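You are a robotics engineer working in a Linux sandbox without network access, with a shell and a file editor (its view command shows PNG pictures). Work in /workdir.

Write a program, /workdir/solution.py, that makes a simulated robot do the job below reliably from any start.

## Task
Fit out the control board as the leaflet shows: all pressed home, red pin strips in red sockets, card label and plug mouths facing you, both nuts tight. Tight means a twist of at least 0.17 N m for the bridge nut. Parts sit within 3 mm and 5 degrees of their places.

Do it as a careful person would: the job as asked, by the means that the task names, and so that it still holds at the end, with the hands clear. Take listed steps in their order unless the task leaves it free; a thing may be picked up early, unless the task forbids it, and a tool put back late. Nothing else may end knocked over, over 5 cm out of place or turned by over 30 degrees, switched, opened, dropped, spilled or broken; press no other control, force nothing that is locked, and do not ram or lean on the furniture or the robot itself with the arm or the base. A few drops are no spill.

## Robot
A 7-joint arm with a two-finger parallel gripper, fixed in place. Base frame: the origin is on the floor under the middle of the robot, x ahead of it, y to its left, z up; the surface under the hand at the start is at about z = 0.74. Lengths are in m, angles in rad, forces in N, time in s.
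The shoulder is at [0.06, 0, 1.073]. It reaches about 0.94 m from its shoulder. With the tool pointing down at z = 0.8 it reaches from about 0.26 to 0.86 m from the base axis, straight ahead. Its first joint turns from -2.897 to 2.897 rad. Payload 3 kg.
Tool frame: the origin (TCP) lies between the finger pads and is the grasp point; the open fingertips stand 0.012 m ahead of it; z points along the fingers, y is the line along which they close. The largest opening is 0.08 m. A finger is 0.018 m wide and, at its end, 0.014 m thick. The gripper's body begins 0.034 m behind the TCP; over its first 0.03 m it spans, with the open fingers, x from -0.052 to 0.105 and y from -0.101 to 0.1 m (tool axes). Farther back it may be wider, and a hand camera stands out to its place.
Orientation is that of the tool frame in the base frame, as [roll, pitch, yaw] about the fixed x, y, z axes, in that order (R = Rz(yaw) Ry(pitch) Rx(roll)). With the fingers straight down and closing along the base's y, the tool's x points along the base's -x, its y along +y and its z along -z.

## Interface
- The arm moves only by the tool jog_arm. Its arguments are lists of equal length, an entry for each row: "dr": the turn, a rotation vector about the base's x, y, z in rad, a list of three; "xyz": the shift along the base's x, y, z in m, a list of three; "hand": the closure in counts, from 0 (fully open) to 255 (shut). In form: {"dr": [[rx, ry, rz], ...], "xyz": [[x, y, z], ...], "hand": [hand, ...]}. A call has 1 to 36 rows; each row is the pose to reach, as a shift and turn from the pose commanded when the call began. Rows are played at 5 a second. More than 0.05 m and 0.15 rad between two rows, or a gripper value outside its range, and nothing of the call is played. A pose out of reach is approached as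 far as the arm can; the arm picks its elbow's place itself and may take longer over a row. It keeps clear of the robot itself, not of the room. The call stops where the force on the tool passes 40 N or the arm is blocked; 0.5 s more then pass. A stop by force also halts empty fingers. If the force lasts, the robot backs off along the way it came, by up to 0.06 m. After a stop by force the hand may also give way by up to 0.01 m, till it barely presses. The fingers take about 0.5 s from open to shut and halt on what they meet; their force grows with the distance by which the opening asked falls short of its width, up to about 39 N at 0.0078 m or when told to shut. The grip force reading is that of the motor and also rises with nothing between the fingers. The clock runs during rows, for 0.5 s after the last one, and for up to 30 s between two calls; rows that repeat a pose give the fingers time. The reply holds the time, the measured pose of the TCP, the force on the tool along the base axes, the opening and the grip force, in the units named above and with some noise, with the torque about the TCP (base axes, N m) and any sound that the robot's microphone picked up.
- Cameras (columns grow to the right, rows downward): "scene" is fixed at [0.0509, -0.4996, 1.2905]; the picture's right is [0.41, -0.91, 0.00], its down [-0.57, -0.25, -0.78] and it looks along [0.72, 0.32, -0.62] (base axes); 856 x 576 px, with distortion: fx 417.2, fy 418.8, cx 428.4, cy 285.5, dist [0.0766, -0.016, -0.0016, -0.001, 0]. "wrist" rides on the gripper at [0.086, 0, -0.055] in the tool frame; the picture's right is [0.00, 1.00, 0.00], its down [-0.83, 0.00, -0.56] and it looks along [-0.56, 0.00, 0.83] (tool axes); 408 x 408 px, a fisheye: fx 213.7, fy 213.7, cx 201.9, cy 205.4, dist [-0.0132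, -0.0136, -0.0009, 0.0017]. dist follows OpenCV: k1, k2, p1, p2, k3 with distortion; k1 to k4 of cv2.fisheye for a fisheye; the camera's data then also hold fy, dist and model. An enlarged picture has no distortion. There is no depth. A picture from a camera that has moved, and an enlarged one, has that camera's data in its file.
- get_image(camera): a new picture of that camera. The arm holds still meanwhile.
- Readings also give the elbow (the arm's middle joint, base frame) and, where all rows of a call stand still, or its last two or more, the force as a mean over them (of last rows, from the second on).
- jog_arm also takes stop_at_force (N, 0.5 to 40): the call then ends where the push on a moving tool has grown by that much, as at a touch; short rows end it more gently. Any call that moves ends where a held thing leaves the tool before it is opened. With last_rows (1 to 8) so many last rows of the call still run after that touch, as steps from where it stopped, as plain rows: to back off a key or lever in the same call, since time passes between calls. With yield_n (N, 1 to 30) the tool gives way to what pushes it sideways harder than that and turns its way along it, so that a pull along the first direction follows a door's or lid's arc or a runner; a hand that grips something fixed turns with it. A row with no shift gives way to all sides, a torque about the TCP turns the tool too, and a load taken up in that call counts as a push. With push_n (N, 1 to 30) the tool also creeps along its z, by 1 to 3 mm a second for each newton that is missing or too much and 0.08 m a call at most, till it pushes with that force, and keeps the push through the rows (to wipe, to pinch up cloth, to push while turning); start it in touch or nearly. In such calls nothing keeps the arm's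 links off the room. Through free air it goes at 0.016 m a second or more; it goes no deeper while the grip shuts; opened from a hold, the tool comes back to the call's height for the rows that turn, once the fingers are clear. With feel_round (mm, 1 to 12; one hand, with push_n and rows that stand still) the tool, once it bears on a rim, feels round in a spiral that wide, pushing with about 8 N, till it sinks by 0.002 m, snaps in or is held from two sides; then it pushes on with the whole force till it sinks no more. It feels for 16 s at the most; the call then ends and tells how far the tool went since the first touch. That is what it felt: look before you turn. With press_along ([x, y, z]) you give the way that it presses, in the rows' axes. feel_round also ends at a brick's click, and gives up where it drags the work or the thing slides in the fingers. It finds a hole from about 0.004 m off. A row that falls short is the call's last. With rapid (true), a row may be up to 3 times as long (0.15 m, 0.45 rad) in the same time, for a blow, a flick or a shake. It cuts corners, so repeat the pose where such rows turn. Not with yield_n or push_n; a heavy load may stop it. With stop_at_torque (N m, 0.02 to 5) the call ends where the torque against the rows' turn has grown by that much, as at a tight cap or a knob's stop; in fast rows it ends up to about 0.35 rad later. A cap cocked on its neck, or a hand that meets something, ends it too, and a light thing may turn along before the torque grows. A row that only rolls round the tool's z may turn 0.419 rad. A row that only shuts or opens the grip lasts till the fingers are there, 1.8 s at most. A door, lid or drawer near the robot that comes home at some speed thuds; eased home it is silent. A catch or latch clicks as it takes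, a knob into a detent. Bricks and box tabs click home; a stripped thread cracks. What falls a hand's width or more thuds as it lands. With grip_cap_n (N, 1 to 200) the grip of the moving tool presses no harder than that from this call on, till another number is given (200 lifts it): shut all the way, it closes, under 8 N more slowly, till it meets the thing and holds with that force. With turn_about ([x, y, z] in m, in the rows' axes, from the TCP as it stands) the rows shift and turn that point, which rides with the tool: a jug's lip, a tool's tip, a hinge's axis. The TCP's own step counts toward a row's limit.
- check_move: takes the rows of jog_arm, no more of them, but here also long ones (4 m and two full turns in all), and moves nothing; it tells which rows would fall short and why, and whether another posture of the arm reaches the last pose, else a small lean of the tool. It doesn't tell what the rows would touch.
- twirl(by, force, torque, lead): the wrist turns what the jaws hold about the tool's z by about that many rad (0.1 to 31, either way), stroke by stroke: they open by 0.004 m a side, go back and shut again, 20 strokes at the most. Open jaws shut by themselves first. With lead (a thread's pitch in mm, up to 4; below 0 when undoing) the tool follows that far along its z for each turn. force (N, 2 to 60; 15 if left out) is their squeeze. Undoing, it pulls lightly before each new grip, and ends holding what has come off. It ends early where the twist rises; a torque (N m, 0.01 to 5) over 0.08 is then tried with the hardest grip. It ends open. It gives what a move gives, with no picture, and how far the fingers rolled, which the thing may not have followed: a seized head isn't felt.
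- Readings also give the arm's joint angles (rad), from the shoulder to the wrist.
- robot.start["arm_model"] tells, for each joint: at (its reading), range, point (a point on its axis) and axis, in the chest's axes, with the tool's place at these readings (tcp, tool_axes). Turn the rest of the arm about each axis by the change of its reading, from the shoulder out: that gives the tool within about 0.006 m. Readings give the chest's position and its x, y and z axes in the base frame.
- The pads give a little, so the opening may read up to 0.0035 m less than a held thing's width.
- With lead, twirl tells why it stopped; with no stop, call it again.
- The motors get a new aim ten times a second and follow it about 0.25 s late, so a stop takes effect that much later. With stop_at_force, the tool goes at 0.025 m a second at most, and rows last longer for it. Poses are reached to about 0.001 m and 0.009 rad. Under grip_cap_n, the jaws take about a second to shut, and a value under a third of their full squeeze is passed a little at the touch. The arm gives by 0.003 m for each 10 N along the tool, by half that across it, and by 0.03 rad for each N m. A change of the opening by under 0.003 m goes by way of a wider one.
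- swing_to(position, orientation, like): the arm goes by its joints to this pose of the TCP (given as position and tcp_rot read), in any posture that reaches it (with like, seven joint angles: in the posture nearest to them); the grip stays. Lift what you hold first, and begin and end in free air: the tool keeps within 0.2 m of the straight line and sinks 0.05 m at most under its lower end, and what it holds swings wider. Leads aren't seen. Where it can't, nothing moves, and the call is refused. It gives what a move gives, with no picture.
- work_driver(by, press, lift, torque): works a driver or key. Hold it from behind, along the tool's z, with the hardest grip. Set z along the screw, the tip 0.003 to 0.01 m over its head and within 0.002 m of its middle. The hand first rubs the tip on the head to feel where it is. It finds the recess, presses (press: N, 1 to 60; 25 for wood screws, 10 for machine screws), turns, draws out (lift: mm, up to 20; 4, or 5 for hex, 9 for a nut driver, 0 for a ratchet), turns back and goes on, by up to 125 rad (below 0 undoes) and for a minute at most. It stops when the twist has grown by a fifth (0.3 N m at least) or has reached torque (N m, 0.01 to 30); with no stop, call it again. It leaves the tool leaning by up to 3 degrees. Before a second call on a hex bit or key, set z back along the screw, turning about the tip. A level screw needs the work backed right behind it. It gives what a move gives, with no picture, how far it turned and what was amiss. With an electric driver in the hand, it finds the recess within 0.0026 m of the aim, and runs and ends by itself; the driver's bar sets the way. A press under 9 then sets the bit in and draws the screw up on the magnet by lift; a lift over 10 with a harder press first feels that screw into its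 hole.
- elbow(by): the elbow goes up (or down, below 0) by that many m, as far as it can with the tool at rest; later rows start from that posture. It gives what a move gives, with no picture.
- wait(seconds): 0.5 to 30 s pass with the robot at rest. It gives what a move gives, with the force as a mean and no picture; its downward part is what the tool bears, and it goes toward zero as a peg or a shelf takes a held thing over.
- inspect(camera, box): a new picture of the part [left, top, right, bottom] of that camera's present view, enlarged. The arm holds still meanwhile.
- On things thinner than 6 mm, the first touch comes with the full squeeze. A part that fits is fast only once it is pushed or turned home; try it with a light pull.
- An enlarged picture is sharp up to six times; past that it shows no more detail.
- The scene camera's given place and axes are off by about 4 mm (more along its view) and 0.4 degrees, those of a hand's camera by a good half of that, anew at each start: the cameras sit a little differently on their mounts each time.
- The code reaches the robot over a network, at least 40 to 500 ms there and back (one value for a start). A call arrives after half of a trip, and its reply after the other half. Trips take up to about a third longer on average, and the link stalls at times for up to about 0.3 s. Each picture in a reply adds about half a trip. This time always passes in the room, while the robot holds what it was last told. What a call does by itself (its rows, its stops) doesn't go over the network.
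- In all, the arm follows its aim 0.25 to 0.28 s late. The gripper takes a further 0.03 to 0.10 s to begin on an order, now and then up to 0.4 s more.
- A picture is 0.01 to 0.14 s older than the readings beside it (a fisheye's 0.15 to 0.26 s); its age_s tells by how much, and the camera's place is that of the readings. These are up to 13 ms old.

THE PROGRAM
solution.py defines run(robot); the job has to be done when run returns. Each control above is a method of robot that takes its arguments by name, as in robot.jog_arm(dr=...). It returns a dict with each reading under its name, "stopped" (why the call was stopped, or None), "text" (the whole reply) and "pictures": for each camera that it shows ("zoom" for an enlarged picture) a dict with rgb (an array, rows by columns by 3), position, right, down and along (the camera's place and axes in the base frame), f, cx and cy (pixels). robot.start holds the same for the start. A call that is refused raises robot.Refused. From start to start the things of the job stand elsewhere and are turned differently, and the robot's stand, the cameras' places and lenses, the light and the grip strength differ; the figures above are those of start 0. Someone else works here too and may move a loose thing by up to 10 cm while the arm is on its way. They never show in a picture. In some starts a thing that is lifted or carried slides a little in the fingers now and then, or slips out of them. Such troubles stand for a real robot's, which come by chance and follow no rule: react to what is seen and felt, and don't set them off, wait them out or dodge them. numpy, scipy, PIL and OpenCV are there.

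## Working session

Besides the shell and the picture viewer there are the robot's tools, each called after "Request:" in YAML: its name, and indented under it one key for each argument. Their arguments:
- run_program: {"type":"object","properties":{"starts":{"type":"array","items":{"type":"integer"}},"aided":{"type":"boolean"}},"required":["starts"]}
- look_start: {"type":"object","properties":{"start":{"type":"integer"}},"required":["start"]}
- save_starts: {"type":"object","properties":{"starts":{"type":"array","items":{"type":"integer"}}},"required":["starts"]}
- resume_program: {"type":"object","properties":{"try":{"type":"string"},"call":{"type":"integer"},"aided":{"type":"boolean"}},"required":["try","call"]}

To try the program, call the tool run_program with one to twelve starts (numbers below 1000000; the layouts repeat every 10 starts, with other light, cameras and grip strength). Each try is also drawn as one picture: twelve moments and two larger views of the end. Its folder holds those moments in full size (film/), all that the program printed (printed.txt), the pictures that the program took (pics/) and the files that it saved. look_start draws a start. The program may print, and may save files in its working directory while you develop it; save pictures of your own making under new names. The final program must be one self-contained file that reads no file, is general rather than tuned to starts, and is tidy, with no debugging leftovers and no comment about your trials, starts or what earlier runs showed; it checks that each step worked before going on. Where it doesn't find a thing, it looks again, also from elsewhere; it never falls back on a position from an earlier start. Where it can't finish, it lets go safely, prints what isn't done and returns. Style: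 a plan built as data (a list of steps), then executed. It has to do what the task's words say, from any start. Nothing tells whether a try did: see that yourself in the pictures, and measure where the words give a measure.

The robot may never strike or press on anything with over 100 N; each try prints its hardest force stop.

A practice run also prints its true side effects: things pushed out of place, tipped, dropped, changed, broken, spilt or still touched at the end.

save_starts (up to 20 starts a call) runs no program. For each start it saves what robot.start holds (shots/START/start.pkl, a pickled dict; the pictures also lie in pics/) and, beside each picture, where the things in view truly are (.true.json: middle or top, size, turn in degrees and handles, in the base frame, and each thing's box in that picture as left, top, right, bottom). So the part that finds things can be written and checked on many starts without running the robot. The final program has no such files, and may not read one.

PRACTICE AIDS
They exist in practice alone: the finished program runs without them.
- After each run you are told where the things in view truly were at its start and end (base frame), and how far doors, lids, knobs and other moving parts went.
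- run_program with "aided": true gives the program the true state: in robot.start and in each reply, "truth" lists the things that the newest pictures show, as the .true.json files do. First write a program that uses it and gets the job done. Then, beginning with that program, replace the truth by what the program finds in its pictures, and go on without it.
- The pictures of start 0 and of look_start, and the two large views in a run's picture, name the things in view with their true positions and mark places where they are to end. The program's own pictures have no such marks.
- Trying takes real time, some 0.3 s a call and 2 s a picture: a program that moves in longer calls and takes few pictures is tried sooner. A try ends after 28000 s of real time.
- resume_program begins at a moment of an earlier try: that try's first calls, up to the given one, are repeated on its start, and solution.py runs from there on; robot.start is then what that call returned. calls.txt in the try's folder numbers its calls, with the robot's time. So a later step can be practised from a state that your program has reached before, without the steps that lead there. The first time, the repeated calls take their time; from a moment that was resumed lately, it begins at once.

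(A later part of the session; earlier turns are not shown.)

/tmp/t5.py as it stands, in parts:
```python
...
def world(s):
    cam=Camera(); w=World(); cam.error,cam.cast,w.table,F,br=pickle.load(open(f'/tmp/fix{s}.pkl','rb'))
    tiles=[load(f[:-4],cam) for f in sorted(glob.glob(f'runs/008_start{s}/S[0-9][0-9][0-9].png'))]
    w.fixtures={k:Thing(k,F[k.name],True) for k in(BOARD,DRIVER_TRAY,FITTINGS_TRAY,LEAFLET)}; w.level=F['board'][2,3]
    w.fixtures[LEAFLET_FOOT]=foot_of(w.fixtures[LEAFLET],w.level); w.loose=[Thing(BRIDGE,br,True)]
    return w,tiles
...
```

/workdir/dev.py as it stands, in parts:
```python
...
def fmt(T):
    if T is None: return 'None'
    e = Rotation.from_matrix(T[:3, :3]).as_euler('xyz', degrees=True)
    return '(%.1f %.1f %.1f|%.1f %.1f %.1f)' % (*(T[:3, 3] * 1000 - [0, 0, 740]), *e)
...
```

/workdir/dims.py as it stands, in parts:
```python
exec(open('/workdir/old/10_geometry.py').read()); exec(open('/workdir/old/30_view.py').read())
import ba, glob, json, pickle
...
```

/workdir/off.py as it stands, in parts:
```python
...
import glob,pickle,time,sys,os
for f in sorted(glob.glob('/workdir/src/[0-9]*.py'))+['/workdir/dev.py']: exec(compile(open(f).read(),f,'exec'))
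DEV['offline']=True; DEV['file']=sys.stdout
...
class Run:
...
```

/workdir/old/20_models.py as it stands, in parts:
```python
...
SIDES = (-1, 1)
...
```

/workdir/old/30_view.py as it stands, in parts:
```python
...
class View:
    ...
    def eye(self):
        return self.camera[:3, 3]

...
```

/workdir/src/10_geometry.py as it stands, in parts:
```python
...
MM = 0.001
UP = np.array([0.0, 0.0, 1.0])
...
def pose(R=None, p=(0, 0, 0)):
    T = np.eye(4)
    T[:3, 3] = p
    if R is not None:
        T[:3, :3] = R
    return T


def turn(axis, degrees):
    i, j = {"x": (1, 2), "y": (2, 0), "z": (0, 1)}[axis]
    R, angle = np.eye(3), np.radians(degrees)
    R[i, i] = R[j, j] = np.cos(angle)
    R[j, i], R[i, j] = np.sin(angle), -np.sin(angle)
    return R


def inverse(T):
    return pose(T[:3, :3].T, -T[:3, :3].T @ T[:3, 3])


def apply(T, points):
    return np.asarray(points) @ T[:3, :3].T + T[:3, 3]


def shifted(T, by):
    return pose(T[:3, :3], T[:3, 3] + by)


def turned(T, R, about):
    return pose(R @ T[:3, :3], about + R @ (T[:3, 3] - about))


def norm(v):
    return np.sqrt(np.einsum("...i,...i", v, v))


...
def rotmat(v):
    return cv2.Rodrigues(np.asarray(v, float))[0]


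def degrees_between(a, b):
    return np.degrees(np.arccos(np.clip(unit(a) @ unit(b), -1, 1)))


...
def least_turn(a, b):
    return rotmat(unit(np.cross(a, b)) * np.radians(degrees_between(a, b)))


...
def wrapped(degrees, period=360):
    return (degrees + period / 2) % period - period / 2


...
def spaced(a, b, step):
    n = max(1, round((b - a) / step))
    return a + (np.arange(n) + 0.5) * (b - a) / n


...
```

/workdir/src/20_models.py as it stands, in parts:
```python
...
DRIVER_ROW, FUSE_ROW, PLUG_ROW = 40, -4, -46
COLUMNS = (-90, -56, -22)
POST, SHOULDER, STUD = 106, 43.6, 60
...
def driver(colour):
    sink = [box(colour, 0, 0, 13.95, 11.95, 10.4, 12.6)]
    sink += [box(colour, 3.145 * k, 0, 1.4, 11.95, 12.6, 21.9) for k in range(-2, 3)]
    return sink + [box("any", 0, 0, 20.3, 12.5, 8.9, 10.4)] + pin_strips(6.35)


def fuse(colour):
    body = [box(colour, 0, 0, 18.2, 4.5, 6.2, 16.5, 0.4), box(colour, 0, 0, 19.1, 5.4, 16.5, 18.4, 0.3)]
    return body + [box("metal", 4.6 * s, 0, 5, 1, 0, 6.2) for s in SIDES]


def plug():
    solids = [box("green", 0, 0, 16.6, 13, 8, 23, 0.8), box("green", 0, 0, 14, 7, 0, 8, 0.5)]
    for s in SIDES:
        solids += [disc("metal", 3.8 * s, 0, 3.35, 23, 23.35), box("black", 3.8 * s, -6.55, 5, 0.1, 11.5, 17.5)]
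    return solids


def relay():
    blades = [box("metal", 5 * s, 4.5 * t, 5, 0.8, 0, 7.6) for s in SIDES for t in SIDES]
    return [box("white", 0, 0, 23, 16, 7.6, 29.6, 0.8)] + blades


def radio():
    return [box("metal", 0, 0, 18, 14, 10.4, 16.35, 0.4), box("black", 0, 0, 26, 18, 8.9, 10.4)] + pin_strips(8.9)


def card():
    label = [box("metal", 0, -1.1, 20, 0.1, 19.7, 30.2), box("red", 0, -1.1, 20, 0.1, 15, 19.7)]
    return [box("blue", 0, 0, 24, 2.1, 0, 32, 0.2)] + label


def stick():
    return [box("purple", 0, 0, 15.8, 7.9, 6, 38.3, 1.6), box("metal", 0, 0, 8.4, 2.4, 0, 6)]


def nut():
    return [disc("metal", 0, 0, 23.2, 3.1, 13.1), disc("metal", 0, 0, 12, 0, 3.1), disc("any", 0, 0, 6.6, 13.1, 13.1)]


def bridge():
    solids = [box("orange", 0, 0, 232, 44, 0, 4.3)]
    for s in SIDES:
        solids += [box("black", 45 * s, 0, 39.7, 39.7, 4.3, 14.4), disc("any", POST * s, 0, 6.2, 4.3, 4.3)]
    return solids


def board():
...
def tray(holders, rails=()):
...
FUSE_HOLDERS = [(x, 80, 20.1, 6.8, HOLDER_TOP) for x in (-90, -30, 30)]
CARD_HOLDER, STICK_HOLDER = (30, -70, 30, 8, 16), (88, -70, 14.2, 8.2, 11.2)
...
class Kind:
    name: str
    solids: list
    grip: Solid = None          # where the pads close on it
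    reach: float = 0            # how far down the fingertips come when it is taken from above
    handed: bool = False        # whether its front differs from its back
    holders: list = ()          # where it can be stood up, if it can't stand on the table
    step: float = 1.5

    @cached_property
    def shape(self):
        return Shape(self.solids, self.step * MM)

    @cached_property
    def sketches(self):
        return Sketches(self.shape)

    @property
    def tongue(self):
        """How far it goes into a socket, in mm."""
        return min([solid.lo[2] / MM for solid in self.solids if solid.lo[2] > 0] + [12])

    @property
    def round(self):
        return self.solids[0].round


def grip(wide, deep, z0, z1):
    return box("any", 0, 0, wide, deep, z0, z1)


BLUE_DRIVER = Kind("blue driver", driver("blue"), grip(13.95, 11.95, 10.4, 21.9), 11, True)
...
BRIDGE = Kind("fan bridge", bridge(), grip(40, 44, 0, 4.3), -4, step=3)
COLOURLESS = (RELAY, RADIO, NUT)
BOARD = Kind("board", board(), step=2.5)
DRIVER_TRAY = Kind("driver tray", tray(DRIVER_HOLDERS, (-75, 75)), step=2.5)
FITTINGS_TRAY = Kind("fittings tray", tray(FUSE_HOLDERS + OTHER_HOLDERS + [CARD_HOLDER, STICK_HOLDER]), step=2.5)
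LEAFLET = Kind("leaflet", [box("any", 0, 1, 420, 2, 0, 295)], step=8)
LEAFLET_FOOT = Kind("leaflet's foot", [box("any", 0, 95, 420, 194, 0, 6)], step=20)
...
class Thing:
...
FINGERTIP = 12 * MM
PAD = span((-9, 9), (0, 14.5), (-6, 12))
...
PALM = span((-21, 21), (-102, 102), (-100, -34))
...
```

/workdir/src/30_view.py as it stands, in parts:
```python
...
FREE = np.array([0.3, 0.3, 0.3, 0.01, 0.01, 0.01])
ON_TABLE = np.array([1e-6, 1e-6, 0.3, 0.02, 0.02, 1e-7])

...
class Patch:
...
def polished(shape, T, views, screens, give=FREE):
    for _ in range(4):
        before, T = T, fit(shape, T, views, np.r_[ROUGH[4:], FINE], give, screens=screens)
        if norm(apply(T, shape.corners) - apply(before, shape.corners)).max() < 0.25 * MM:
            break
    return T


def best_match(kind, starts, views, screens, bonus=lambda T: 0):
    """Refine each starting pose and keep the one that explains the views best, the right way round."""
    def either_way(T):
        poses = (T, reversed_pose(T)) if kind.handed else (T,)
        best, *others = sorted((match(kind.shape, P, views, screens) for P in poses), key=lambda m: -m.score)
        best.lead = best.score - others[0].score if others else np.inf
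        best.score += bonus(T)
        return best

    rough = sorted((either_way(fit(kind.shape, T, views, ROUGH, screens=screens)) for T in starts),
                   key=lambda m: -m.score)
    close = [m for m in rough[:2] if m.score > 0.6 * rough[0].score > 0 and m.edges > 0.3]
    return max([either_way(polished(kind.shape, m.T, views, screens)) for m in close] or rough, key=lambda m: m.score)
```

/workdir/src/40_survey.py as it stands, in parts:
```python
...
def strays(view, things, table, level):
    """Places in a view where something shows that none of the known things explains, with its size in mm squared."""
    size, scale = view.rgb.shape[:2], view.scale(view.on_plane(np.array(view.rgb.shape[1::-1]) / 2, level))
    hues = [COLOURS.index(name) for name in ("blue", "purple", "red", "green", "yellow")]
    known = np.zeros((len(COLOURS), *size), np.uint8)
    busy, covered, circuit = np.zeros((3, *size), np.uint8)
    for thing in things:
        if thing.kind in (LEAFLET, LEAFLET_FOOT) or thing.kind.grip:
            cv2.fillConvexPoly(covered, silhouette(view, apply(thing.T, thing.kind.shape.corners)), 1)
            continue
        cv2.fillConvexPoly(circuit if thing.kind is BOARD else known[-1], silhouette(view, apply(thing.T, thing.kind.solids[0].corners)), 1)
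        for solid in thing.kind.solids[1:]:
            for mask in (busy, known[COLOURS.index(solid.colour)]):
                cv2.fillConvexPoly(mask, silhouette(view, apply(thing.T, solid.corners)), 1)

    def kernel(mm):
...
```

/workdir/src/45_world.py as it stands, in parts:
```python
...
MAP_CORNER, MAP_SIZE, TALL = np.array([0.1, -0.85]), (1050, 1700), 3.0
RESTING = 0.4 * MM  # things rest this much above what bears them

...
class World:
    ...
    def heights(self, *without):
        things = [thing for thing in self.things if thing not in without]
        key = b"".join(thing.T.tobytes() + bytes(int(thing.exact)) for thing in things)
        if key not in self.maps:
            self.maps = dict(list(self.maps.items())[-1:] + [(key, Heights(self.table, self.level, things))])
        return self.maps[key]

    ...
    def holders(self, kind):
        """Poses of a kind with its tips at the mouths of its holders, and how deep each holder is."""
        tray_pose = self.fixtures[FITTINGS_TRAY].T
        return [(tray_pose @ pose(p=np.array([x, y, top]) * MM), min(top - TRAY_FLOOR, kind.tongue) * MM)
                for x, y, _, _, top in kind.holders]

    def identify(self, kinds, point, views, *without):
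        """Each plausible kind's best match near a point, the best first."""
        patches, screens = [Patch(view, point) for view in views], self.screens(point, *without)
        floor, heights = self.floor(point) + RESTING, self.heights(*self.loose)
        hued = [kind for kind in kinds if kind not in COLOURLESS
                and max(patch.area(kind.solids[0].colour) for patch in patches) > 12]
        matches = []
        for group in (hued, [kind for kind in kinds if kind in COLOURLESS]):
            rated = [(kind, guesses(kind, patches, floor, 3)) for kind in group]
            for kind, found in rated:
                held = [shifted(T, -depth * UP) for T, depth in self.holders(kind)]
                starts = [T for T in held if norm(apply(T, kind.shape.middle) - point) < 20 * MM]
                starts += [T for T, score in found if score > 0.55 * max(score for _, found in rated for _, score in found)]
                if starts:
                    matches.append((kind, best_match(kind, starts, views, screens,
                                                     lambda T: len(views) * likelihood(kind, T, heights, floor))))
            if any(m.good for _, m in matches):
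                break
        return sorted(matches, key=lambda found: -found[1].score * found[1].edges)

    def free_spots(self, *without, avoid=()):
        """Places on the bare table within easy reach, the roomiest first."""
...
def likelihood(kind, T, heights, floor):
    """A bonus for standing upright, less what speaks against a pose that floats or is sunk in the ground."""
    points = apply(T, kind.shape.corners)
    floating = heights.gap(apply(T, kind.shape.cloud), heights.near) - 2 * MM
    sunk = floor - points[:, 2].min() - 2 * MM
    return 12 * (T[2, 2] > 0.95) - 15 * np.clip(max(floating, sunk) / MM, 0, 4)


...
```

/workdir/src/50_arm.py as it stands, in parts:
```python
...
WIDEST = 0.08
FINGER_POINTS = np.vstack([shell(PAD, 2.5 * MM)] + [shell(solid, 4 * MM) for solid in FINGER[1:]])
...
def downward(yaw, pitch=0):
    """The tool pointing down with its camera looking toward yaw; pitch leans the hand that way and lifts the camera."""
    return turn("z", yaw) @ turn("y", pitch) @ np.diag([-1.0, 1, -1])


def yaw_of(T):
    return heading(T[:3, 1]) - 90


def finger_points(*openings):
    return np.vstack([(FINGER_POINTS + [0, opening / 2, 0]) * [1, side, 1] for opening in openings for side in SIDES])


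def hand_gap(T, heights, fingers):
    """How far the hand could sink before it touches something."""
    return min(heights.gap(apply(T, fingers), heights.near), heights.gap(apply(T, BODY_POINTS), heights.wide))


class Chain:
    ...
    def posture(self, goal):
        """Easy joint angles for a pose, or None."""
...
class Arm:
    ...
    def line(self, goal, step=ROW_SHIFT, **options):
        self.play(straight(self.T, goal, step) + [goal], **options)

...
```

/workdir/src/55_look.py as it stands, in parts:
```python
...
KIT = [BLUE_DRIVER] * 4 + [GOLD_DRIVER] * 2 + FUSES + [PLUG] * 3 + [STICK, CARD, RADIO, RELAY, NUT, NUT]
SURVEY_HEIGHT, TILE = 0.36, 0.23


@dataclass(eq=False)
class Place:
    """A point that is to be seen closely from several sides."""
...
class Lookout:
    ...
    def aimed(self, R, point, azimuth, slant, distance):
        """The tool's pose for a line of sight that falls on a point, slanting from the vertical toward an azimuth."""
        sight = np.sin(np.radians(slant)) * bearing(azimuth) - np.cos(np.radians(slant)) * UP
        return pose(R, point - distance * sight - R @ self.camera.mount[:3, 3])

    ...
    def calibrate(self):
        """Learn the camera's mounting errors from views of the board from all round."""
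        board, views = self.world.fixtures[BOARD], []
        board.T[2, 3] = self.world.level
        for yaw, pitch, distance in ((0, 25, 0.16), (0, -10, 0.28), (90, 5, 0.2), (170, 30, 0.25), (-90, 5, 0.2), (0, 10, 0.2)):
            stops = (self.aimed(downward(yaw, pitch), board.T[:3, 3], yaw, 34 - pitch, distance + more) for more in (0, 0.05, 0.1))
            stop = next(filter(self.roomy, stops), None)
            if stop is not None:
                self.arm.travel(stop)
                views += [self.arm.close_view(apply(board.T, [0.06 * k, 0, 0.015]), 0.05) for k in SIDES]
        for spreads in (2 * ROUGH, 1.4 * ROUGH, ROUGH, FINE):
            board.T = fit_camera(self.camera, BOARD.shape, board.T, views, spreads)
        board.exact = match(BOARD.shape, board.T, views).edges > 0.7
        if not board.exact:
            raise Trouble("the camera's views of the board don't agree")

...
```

View /tmp/a.png

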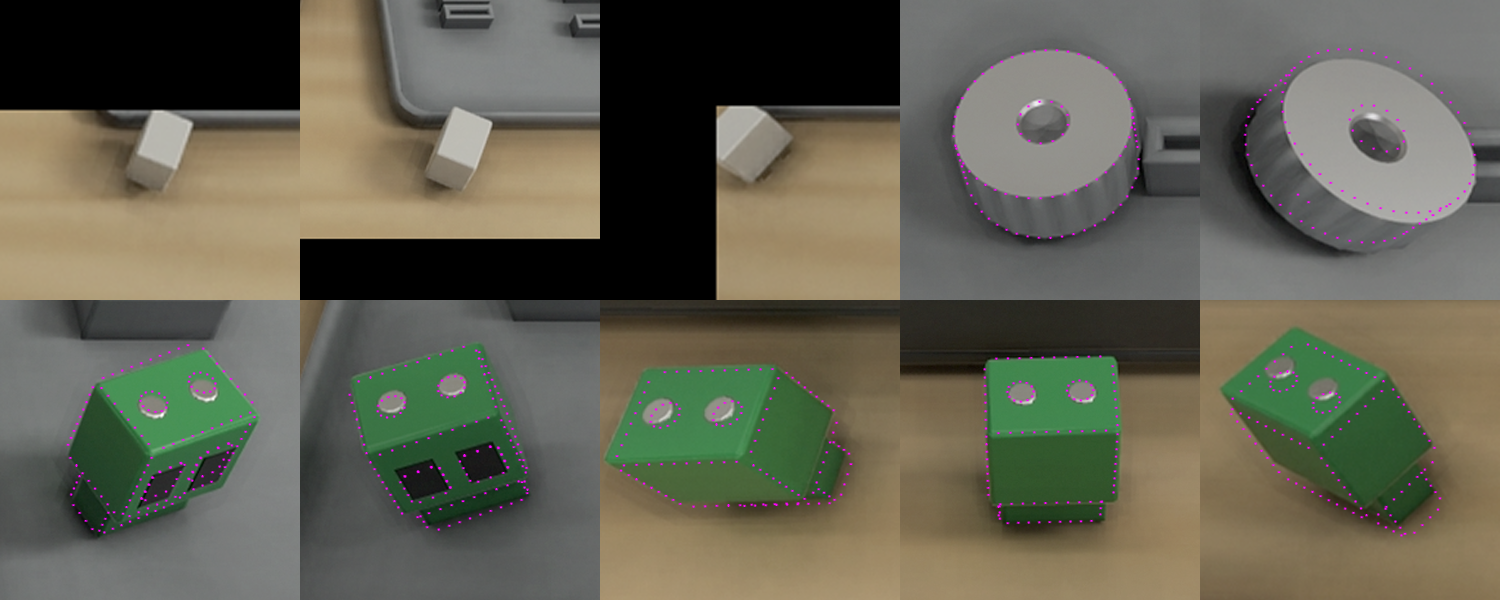

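```bash
cd /workdir && python - <<'E'
def sub(f,a,b):
    f='/workdir/src/'+f; s=open(f).read(); assert a in s,(f,a); open(f,'w').write(s.replace(a,b))
sub('55_look.py','''        for yaw, pitch, distance in ((0, 25, 0.16), (0, -10, 0.28), (90, 5, 0.2), (170, 30, 0.25), (-90, 5, 0.2), (0, 10, 0.2)):
            stops = (self.aimed(downward(yaw, pitch), board.T[:3, 3], yaw, 34 - pitch, distance + more) for more in (0, 0.05, 0.1))
''','''        for yaw, pitch, azimuth, slant, distance in CALIBRATION_STOPS:
            stops = (self.aimed(downward(yaw, pitch), board.T[:3, 3], azimuth, slant, distance + more) for more in (0, 0.05, 0.1))
''')
sub('55_look.py','''SURVEY_HEIGHT, TILE = 0.36, 0.23
''','''SURVEY_HEIGHT, TILE = 0.36, 0.23
CALIBRATION_STOPS = [  # the hand's yaw and pitch; the azimuth, slant and length of the line of sight
    (0, 0, 50, 36, 0.25), (0, 0, -50, 36, 0.25), (0, 25, 0, 15, 0.16), (0, 0, 0, 44, 0.19),
    (90, 0, 45, 32, 0.22), (160, 20, 160, 15, 0.25), (-90, 0, -45, 32, 0.22)]
''')
sub('55_look.py','apply(board.T, [0.06 * k, 0, 0.015]), 0.05)','apply(board.T, [0.055 * k, 0, 0.015]), 0.045)')
sub('45_world.py','if any(m.good for _, m in matches):','if any(m.good and m.colour > 0.7 for _, m in matches):')
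sub('45_world.py','12 * (T[2, 2] > 0.95)','12 * (T[2, 2] > 0.999)')
sub('45_world.py','RESTING = 0.4 * MM  # things rest this much above what bears them','RESTING = 0.7 * MM  # things seem to rest this much above what bears them')
sub('30_view.py','''    return max([either_way(polished(kind.shape, m.T, views, screens)) for m in close] or rough, key=lambda m: m.score)''','''    best = max([either_way(polished(kind.shape, m.T, views, screens)) for m in close] or rough, key=lambda m: m.score)
    if close and best.T[2, 2] > 0.96:
        level = turned(best.T, least_turn(best.T[:3, 2], UP), apply(best.T, kind.shape.middle))
        best = max(best, either_way(polished(kind.shape, level, views, screens, UPRIGHT)), key=lambda m: m.score)
    return best''')
sub('30_view.py','''ON_TABLE = ''','''UPRIGHT = np.array([1e-6, 1e-6, 0.3, 0.01, 0.01, 0.01])
ON_TABLE = ''')
sub('20_models.py','''    grip: Solid = None          # where the pads close on it
    reach: float = 0            # how far down the fingertips come when it is taken from above
''','')
s=open('/workdir/src/20_models.py').read()
i=s.index('def grip('); j=s.index('COLOURLESS')
s=s[:i]+'''BLUE_DRIVER = Kind("blue driver", driver("blue"), True)
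GOLD_DRIVER = Kind("gold driver", driver("yellow"), True)
FUSES = [Kind(colour + " fuse", fuse(colour), holders=FUSE_HOLDERS) for colour in ("red", "blue", "yellow")]
PLUG = Kind("plug", plug(), True)
RELAY = Kind("relay", relay())
RADIO = Kind("radio module", radio(), True)
CARD = Kind("memory card", card(), True, [CARD_HOLDER])
STICK = Kind("memory stick", stick(), holders=[STICK_HOLDER])
NUT = Kind("nut", nut())
BRIDGE = Kind("fan bridge", bridge(), step=3)
'''+s[j:]
open('/workdir/src/20_models.py','w').write(s)
sub('40_survey.py','if thing.kind in (LEAFLET, LEAFLET_FOOT) or thing.kind.grip:','if thing.kind not in (BOARD, DRIVER_TRAY, FITTINGS_TRAY):')
E
cat > src/60_plan.py <<'E'


# ---------------------------------------------------------------- choosing grips

CLEARANCE = 0.8 * MM
JAW_ROOM = {5 * MM: 0, 3 * MM: 0.6, 1.8 * MM: 1.6}  # between each open pad and the thing, and what that costs


@lru_cache(None)
def profile(kind, axis):
    """A kind seen along one of its axes: a grid of points, and how far it extends each way at each of them."""
    corners, across = kind.shape.corners, np.arange(3) != axis
    lines = [spaced(a, b, kind.shape.step / 3) if keep else [0] for a, b, keep in zip(corners.min(0), corners.max(0), across)]
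    points = np.stack(np.meshgrid(*lines), -1).reshape(-1, 3)
    lo, hi = np.full(len(points), np.inf), np.full(len(points), -np.inf)
    for solid in kind.solids:
        middle, half = (solid.lo + solid.hi) / 2, (solid.hi - solid.lo) / 2
        inside = (np.abs(points - middle) <= half)[:, across].all(1)
        depth = np.full(len(points), half[axis])
        if solid.round and axis < 2:
            depth = np.sqrt(np.maximum(half[0] ** 2 - (points - middle)[:, 1 - axis] ** 2, 0))
        lo[inside] = np.minimum(lo, middle[axis] - depth)[inside]
        hi[inside] = np.maximum(hi, middle[axis] + depth)[inside]
    return points[hi > lo], lo[hi > lo], hi[hi > lo]


@dataclass
class Pinch:
    """How the pads meet a kind when the tool stands at G in the kind's frame."""
    G: np.ndarray
    area: float = 0.0           # of the smaller of the two contacts, in mm squared
    width: float = 0.0
    centre: np.ndarray = None   # of the contacts

    @classmethod
    def at(cls, kind, G):
        axis = np.abs(G[:3, 1]).argmax()
        points, lo, hi = profile(kind, axis)
        x, z = ((points - G[:3, 3]) @ G[:3, [0, 2]]).T
        outside = np.maximum(np.abs(x) - PAD.hi[0], np.maximum(z - PAD.hi[2], PAD.lo[2] - z))
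        near, under = outside < 0.7 * MM, outside < 0
        if not under.any() or z.min() < PALM.hi[2] + 5 * MM:
            return cls(G)
        bottom, top = lo[near].min(), hi[near].max()
        touched = min(under & (hi > top - 0.6 * MM), under & (lo < bottom + 0.6 * MM), key=np.count_nonzero)
        if not touched.any() or top - bottom > WIDEST - 12 * MM:
            return cls(G)
        G = G.copy()
        G[axis, 3] = (bottom + top) / 2
        return cls(G, np.count_nonzero(touched) * (kind.step / 3) ** 2, top - bottom, points[touched].mean(0))


@lru_cache(None)
def pinches(kind, axis, degrees):
    """The fullest pinch at each offset along the pads, closing along one of a kind's axes and turned about it."""
    R = np.roll(np.eye(3), axis - 1, 0) @ turn("y", degrees)
    extent = (kind.shape.corners - kind.shape.middle) @ R
    reach = min(extent[:, 0].max(), 0.06)
    found = []
    for offset in np.linspace(-1, 1, 9) * reach:
        depths = np.arange(extent[:, 2].min() + 3 * MM, extent[:, 2].max() + 6 * MM, MM) - FINGERTIP
        options = [Pinch.at(kind, pose(R, kind.shape.middle + R @ [offset, 0, depth])) for depth in depths]
        fullest = max(option.area for option in options)
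        found += [option for option in options if option.area > 0.97 * fullest][:1]
    return found


@dataclass
class Move:
    """Take a thing with the tool at pick, and set it down so that it has the pose goal."""
    thing: Thing
    pinch: Pinch
    opening: float
    goal: np.ndarray
    onto: str
    cost: float


def tilt_of(R):
    return degrees_between(R[:3, 2], -UP)


def squared(R):
    """The nearest attitude in which one of a thing's axes is vertical."""
    axis = R[:, np.abs(R[2]).argmax()]
    return least_turn(axis, UP * np.sign(axis[2])) @ R


def resting(kind, R, spot):
    middle = R @ kind.shape.middle
    return pose(R, spot - [middle[0], middle[1], (kind.shape.corners @ R[2]).min() - RESTING])


def safe_lean(kind, R, hinge):
    """How far a kind that stands in attitude R may lean about a level hinge and still drop back on its feet."""
    corners = (kind.shape.corners - kind.shape.middle) @ R.T
    feet = corners[corners[:, 2] < corners[:, 2].min() + MM]
    return 0.62 * np.degrees(np.arctan2(np.abs(feet @ np.cross(hinge, UP)).max(), -feet[0, 2]))


class Planner:
    """Finds the next move that brings a thing nearer to its socket."""

    def __init__(self, world, chain):
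        self.world, self.chain, self.reached = world, chain, {}

    def reaches(self, T, heights):
        key = (np.round(T[:3, :3] * 40).astype(int).tobytes(), np.round(T[:3, 3] / 0.015).astype(int).tobytes())
        if key not in self.reached:
            self.reached[key] = self.chain.reaches(T, heights) and self.chain.posture(shifted(T, 0.05 * UP)) is not None
        return self.reached[key]

    def attitudes(self, thing, axes):
        """The ways of turning the tool to a thing from above: the thing's pose, the closing axis, the turn about it."""
        spins = range(0, 180, 15) if thing.kind.round and thing.tilt < 30 else (0,)
        for spin, axis in itertools.product(spins, axes):
            T = thing.T @ pose(turn("z", spin))
            closing = T[:3, axis]
            if abs(closing[2]) * np.ptp(thing.kind.shape.corners[:, axis]) < MM:
                T = turned(T, least_turn(closing, closing * [1, 1, 0]), thing.middle)
            if abs(closing[2]) < 0.45:
                for degrees in range(0, 360, 3):
                    if tilt_of(T[:3, :3] @ np.roll(np.eye(3), axis - 1, 0) @ turn("y", degrees)) < 60:
                        yield T, axis, degrees

    def search(self, thing, onto, axes, goals, worth, heights, welcome=lambda goal: True):
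        """The cheapest move to one of goals(G), which are (cost, pose); worth(pinch) is a grip's cost."""
        kind, options, best = thing.kind, [], None
        for T, axis, degrees in self.attitudes(thing, axes):
            R = np.roll(np.eye(3), axis - 1, 0) @ turn("y", degrees)
            for flip in (pose(), pose(turn("z", 180))):
                ends = sorted(goals(T, pose(R) @ flip), key=lambda end: end[0])
                if ends and hand_gap(pose(T[:3, :3] @ R @ flip[:3, :3], (0.5, 0, 0.03)), FLAT, FINGER_POINTS) > 0:
                    base = tilt_of(T[:3, :3] @ R) / 25
                    options += [(base + ends[0][0] + worth(pinch), base, T, pinch.G @ flip, pinch.width, ends)
                                for pinch in pinches(kind, axis, degrees)]
        for least, base, T, G, width, ends in sorted(options, key=lambda option: option[0]):
            if least > (best.cost - 0.2 if best else 50):
                break
            slack = 0.012 * abs((T @ G)[2, 1])
            gaps = {room: hand_gap(T @ G, heights, finger_points(width, width + 2 * (room + slack))) for room in JAW_ROOM}
            room = next(room for room in JAW_ROOM if min(gaps[room], CLEARANCE) > min(max(gaps.values()), CLEARANCE) - 0.3 * MM)
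            G = inverse(T) @ shifted(T @ G, max(CLEARANCE - gaps[room], 0) * UP)
            if worth(Pinch.at(kind, G)) > 50 or not self.reaches(T @ G, heights):
                continue
            for extra, goal in ends:
                gap = hand_gap(goal @ G, heights, finger_points(width, width + 6 * MM))
                pinch = Pinch.at(kind, inverse(goal) @ shifted(goal @ G, max(CLEARANCE - gap, 0) * UP))
                opening, cost = pinch.width + 2 * (room + slack), base + extra + worth(pinch) + JAW_ROOM[room]
                if (cost < (best.cost if best else 50) and self.reaches(goal @ pinch.G, heights)
                        and hand_gap(T @ pinch.G, heights, finger_points(pinch.width, opening)) > CLEARANCE / 2 and welcome(goal)):
                    best = Move(Thing(kind, T, thing.exact, thing.views), pinch, opening, goal, onto, cost)
                    break
        return best

    def direct(self, thing, socket, heights):
        """Straight into the socket, with a full grip across the thing's depth."""
        kind = thing.kind
        seats = [socket @ pose(turn("z", spin)) for spin in range(0, 360, 30 if kind.round else 360 if kind.handed else 180)]
        fullest = max(pinch.area for pinch in pinches(kind, 1, 180))

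        def goals(_, G):
            return [(tilt_of(G) / 10, seat) for seat in seats if tilt_of(G) < (1 if kind in (NUT, BRIDGE) else 25)]

        def worth(pinch):
            if pinch.area < 0.4 * fullest or abs(pinch.centre[0]) > 0.17 * np.ptp(kind.shape.corners[:, 0]):
                return np.inf
            return 4 * (1 - pinch.area / fullest) + abs(pinch.centre[0]) / kind.shape.step

        return self.search(thing, "socket", [1], goals, worth, heights)

    @staticmethod
    def rough(kind):
        """The cost of a grip that only has to carry the thing."""
        return lambda pinch: np.inf if pinch.area < 8 else (
            16 / np.sqrt(pinch.area) + 2 * norm(pinch.centre - kind.shape.middle) / kind.shape.radius)

    def stand_up(self, thing, _, heights):
        """Turn a lying thing a quarter, onto its feet or into its holder in the tray."""
        kind, spots = thing.kind, list(itertools.islice(self.world.free_spots(thing), 2))
        seats = [shifted(T, -depth * UP) @ pose(turn("z", spin)) for T, depth in self.world.holders(kind) for spin in (0, 180)
                 if heights.at(apply(T, kind.shape.corners * [1, 1, 0])).max() < T[2, 3] + 1.5 * MM]

        def goals(T, G):
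            hinge, found = squared(T[:3, :3]) @ G[:3, 1], []
            for way in SIDES:
                R = rotmat(way * hinge * np.pi / 2) @ squared(T[:3, :3])
                if R[2, 2] < squared(T[:3, :3])[2, 2] + 0.5:
                    continue
                holder = kind.holders and R[2, 2] > 0.9
                for lean in np.arange(0, 10 if holder else safe_lean(kind, R, hinge), 3):
                    leaning = rotmat(-way * np.radians(lean) * hinge) @ R
                    tool = leaning @ G[:3, :3]
                    if tilt_of(tool) > (42 if tool[2, 0] < 0 else 55):
                        continue
                    cost = lean / 4 + tilt_of(tool) / 25
                    if holder:
                        found += [(cost, seat @ pose(R.T @ leaning)) for seat in seats]
                    else:
                        found += [(cost + abs(yaw) / 200 + k, resting(kind, turn("z", yaw - yaw_of(tool)) @ leaning, spot))
                                  for k, spot in enumerate(spots) for yaw in (0, 45, -45, 90, -90)]
            return found

        if thing.tilt > 45:
            return self.search(thing, "holder" if kind.holders and thing.tilt < 135 else "table", range(3), goals, self.rough(kind), heights)

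    def onward(self, thing, socket, heights):
        return self.direct(thing, socket, heights) or self.stand_up(thing, socket, heights)

    def restage(self, thing, socket, heights):
        """Lay a thing on the bare table, where it can be taken the right way; with no socket, just out of the way."""
        kind, flat = thing.kind, squared(thing.T[:3, :3])
        spots = list(itertools.islice(self.world.free_spots(thing), 3))
        stages = [(k, resting(kind, turn("z", yaw) @ flat, spot)) for k, spot in enumerate(spots) for yaw in range(0, 360, 30)]
        stages = [(k, T) for k, T in stages if heights.gap(apply(T, kind.shape.cloud), heights.far) > -13 * MM]
        verdicts = {}

        def goals(T, G):
            return [(k + abs(wrapped(yaw_of(stage @ G))) / 200, stage @ inverse(pose(thing.T[:3, :3].T @ T[:3, :3]) if kind.round else pose()))
                    for k, stage in stages]

        def welcome(goal):
            if goal.tobytes() not in verdicts:
                verdicts[goal.tobytes()] = socket is None or self.onward(Thing(kind, goal, True), socket, heights)
            return verdicts[goal.tobytes()]

        if not (kind.holders and thing.tilt < 45):
            return self.search(thing, "table", range(3), goals, self.rough(kind), heights, welcome)


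class Flat:
    near = wide = None

    @staticmethod
    def gap(points, _):
        return points[:, 2].min()


FLAT = Flat()
E
cat > src/90_job.py <<'E'


# ---------------------------------------------------------------- the job

@dataclass(eq=False)
class Step:
    """A kind of part and its place on the board, in mm: the height of the socket's mouth, and of the part's tips once home."""
    kind: Kind
    x: float
    y: float
    mouth: float
    home: float


PLAN = [
    *[Step(BLUE_DRIVER, x, DRIVER_ROW, 21.75, 15.4) for x in (-75, -45, -15, 15)],
    *[Step(GOLD_DRIVER, x, DRIVER_ROW, 21.75, 15.4) for x in (45, 75)],
    *[Step(kind, x, FUSE_ROW, 22, 15.4) for kind, x in zip(FUSES, COLUMNS)],
    *[Step(PLUG, x, PLUG_ROW, 22, 14.4) for x in COLUMNS],
    Step(STICK, 94, -46, 20.5, 14.2),
    Step(CARD, 88, -2, 24.9, 13.5),
    Step(RADIO, 55, -42, 21.6, 15.2),
    Step(RELAY, 16, -44, 22.1, 14.8),
    Step(BRIDGE, 0, DRIVER_ROW, STUD, SHOULDER),
    *[Step(NUT, POST * side, DRIVER_ROW, STUD, 47.8) for side in SIDES],
]
E
cat > /tmp/p1.py <<'E'
exec(open('/workdir/off.py').read())
def show(m): 
    W0=m.thing.T@m.pinch.G; W1=m.goal@m.pinch.G; p=lambda W:np.degrees(np.arcsin(W[2,0]))
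    return '%s[%s p%.0f>%.0f a%.0f r%.1f c%.1f]'%(m.onto[:3],'xyz'[np.abs(m.pinch.G[:3,1]).argmax()],p(W0),p(W1),m.pinch.area,(m.opening-m.pinch.width)*500,m.cost)
for s in map(int,sys.argv[1:]):
    r=Run('02[01]_start%d'%s); W=r.world; P=Planner(W,r.chain); t0=time.process_time(); out=[]
    for st in PLAN:
        S=W.fixtures[BOARD].T@pose(p=np.array([st.x,st.y,st.home])*MM); line=[]
        for it in range(5):
            things=[t for t in W.loose if t.kind is st.kind]; m=None
            for tier in(P.direct,P.stand_up,P.restage):
                for t in things:
                    m=tier(t,S,W.heights(t))
                    if m: break
                if m: break
            if not m:
                line.append('NONE '+' '.join(fmt(t.T) for t in things))
                if things: W.loose.remove(things[0])
                break
            line.append(show(m)); W.loose.remove(t)
            if m.onto=='socket': W.fitted.append(Thing(st.kind,m.goal,True)); break
            T=m.goal; R=squared(T[:3,:3]); W.loose.append(Thing(st.kind,pose(R,T[:3,3]) if m.onto=='holder' else resting(st.kind,R,np.r_[apply(T,st.kind.shape.middle)[:2],W.level]),True))
        if len(line)>1 or 'NONE' in line[0] or m.cost>2: out.append(st.kind.name[:6]+':'+' '.join(line))
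    print(s,'%.0fs'%(time.process_time()-t0),*out,sep='\n   ',flush=True)
E
python /tmp/p1.py 0 1
```

```text
0
   54s
   blue d:NONE (881.0 336.6 1.1|0.6 0.1 78.2)
   gold d:tab[x p39>39 a90 r5.0 c4.1] soc[y p-0>0 a110 r5.0 c0.0]
   red fu:hol[x p50>-36 a20 r5.0 c8.3] soc[y p-0>0 a198 r5.0 c0.5]
   blue f:hol[x p52>-36 a18 r5.0 c8.9] soc[y p0>0 a198 r5.0 c0.5]
   yellow:NONE (715.5 -141.4 2.6|-86.2 -0.7 -128.4)
   plug:tab[x p24>24 a186 r5.0 c2.7] soc[y p-0>-0 a239 r5.0 c0.1]
   fan br:soc[y p0>0 a72 r5.0 c2.4]
1
   31s
   blue d:tab[x p-11>-12 a112 r5.0 c2.8] soc[y p-0>0 a110 r5.0 c0.0]
   gold d:soc[y p24>24 a65 r5.0 c5.7]
   gold d:tab[y p-37>54 a35 r5.0 c10.8] soc[y p0>0 a110 r5.0 c0.0]
   red fu:tab[x p-1>0 a57 r5.0 c2.6] hol[x p51>-36 a25 r5.0 c8.0] NONE (730.4 -206.8 6.3|-0.0 0.0 90.1)
   blue f:hol[x p52>-36 a14 r5.0 c10.6] NONE (730.4 -206.8 6.3|0.0 0.0 -89.9)
   yellow:NONE (532.4 -140.3 6.3|-86.4 -0.8 -87.2)
   plug:tab[y p-28>-27 a201 r5.0 c2.9] soc[y p-0>0 a239 r5.0 c0.1]
   fan br:soc[y p0>0 a72 r5.0 c2.4]
```

```bash
cd /workdir && wc -l src/*.py dev.py off.py && cat mk.sh
```

```text
  269 src/10_geometry.py
  173 src/20_models.py
  421 src/30_view.py
  178 src/40_survey.py
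  164 src/45_world.py
  226 src/50_arm.py
  217 src/55_look.py
  239 src/60_plan.py
   26 src/90_job.py
   57 dev.py
   44 off.py
 2014 total
#!/bin/bash
cd /workdir && cat src/[0-9]*.py dev.py "$@" > solution.py && python -c "import solution" && echo built
```

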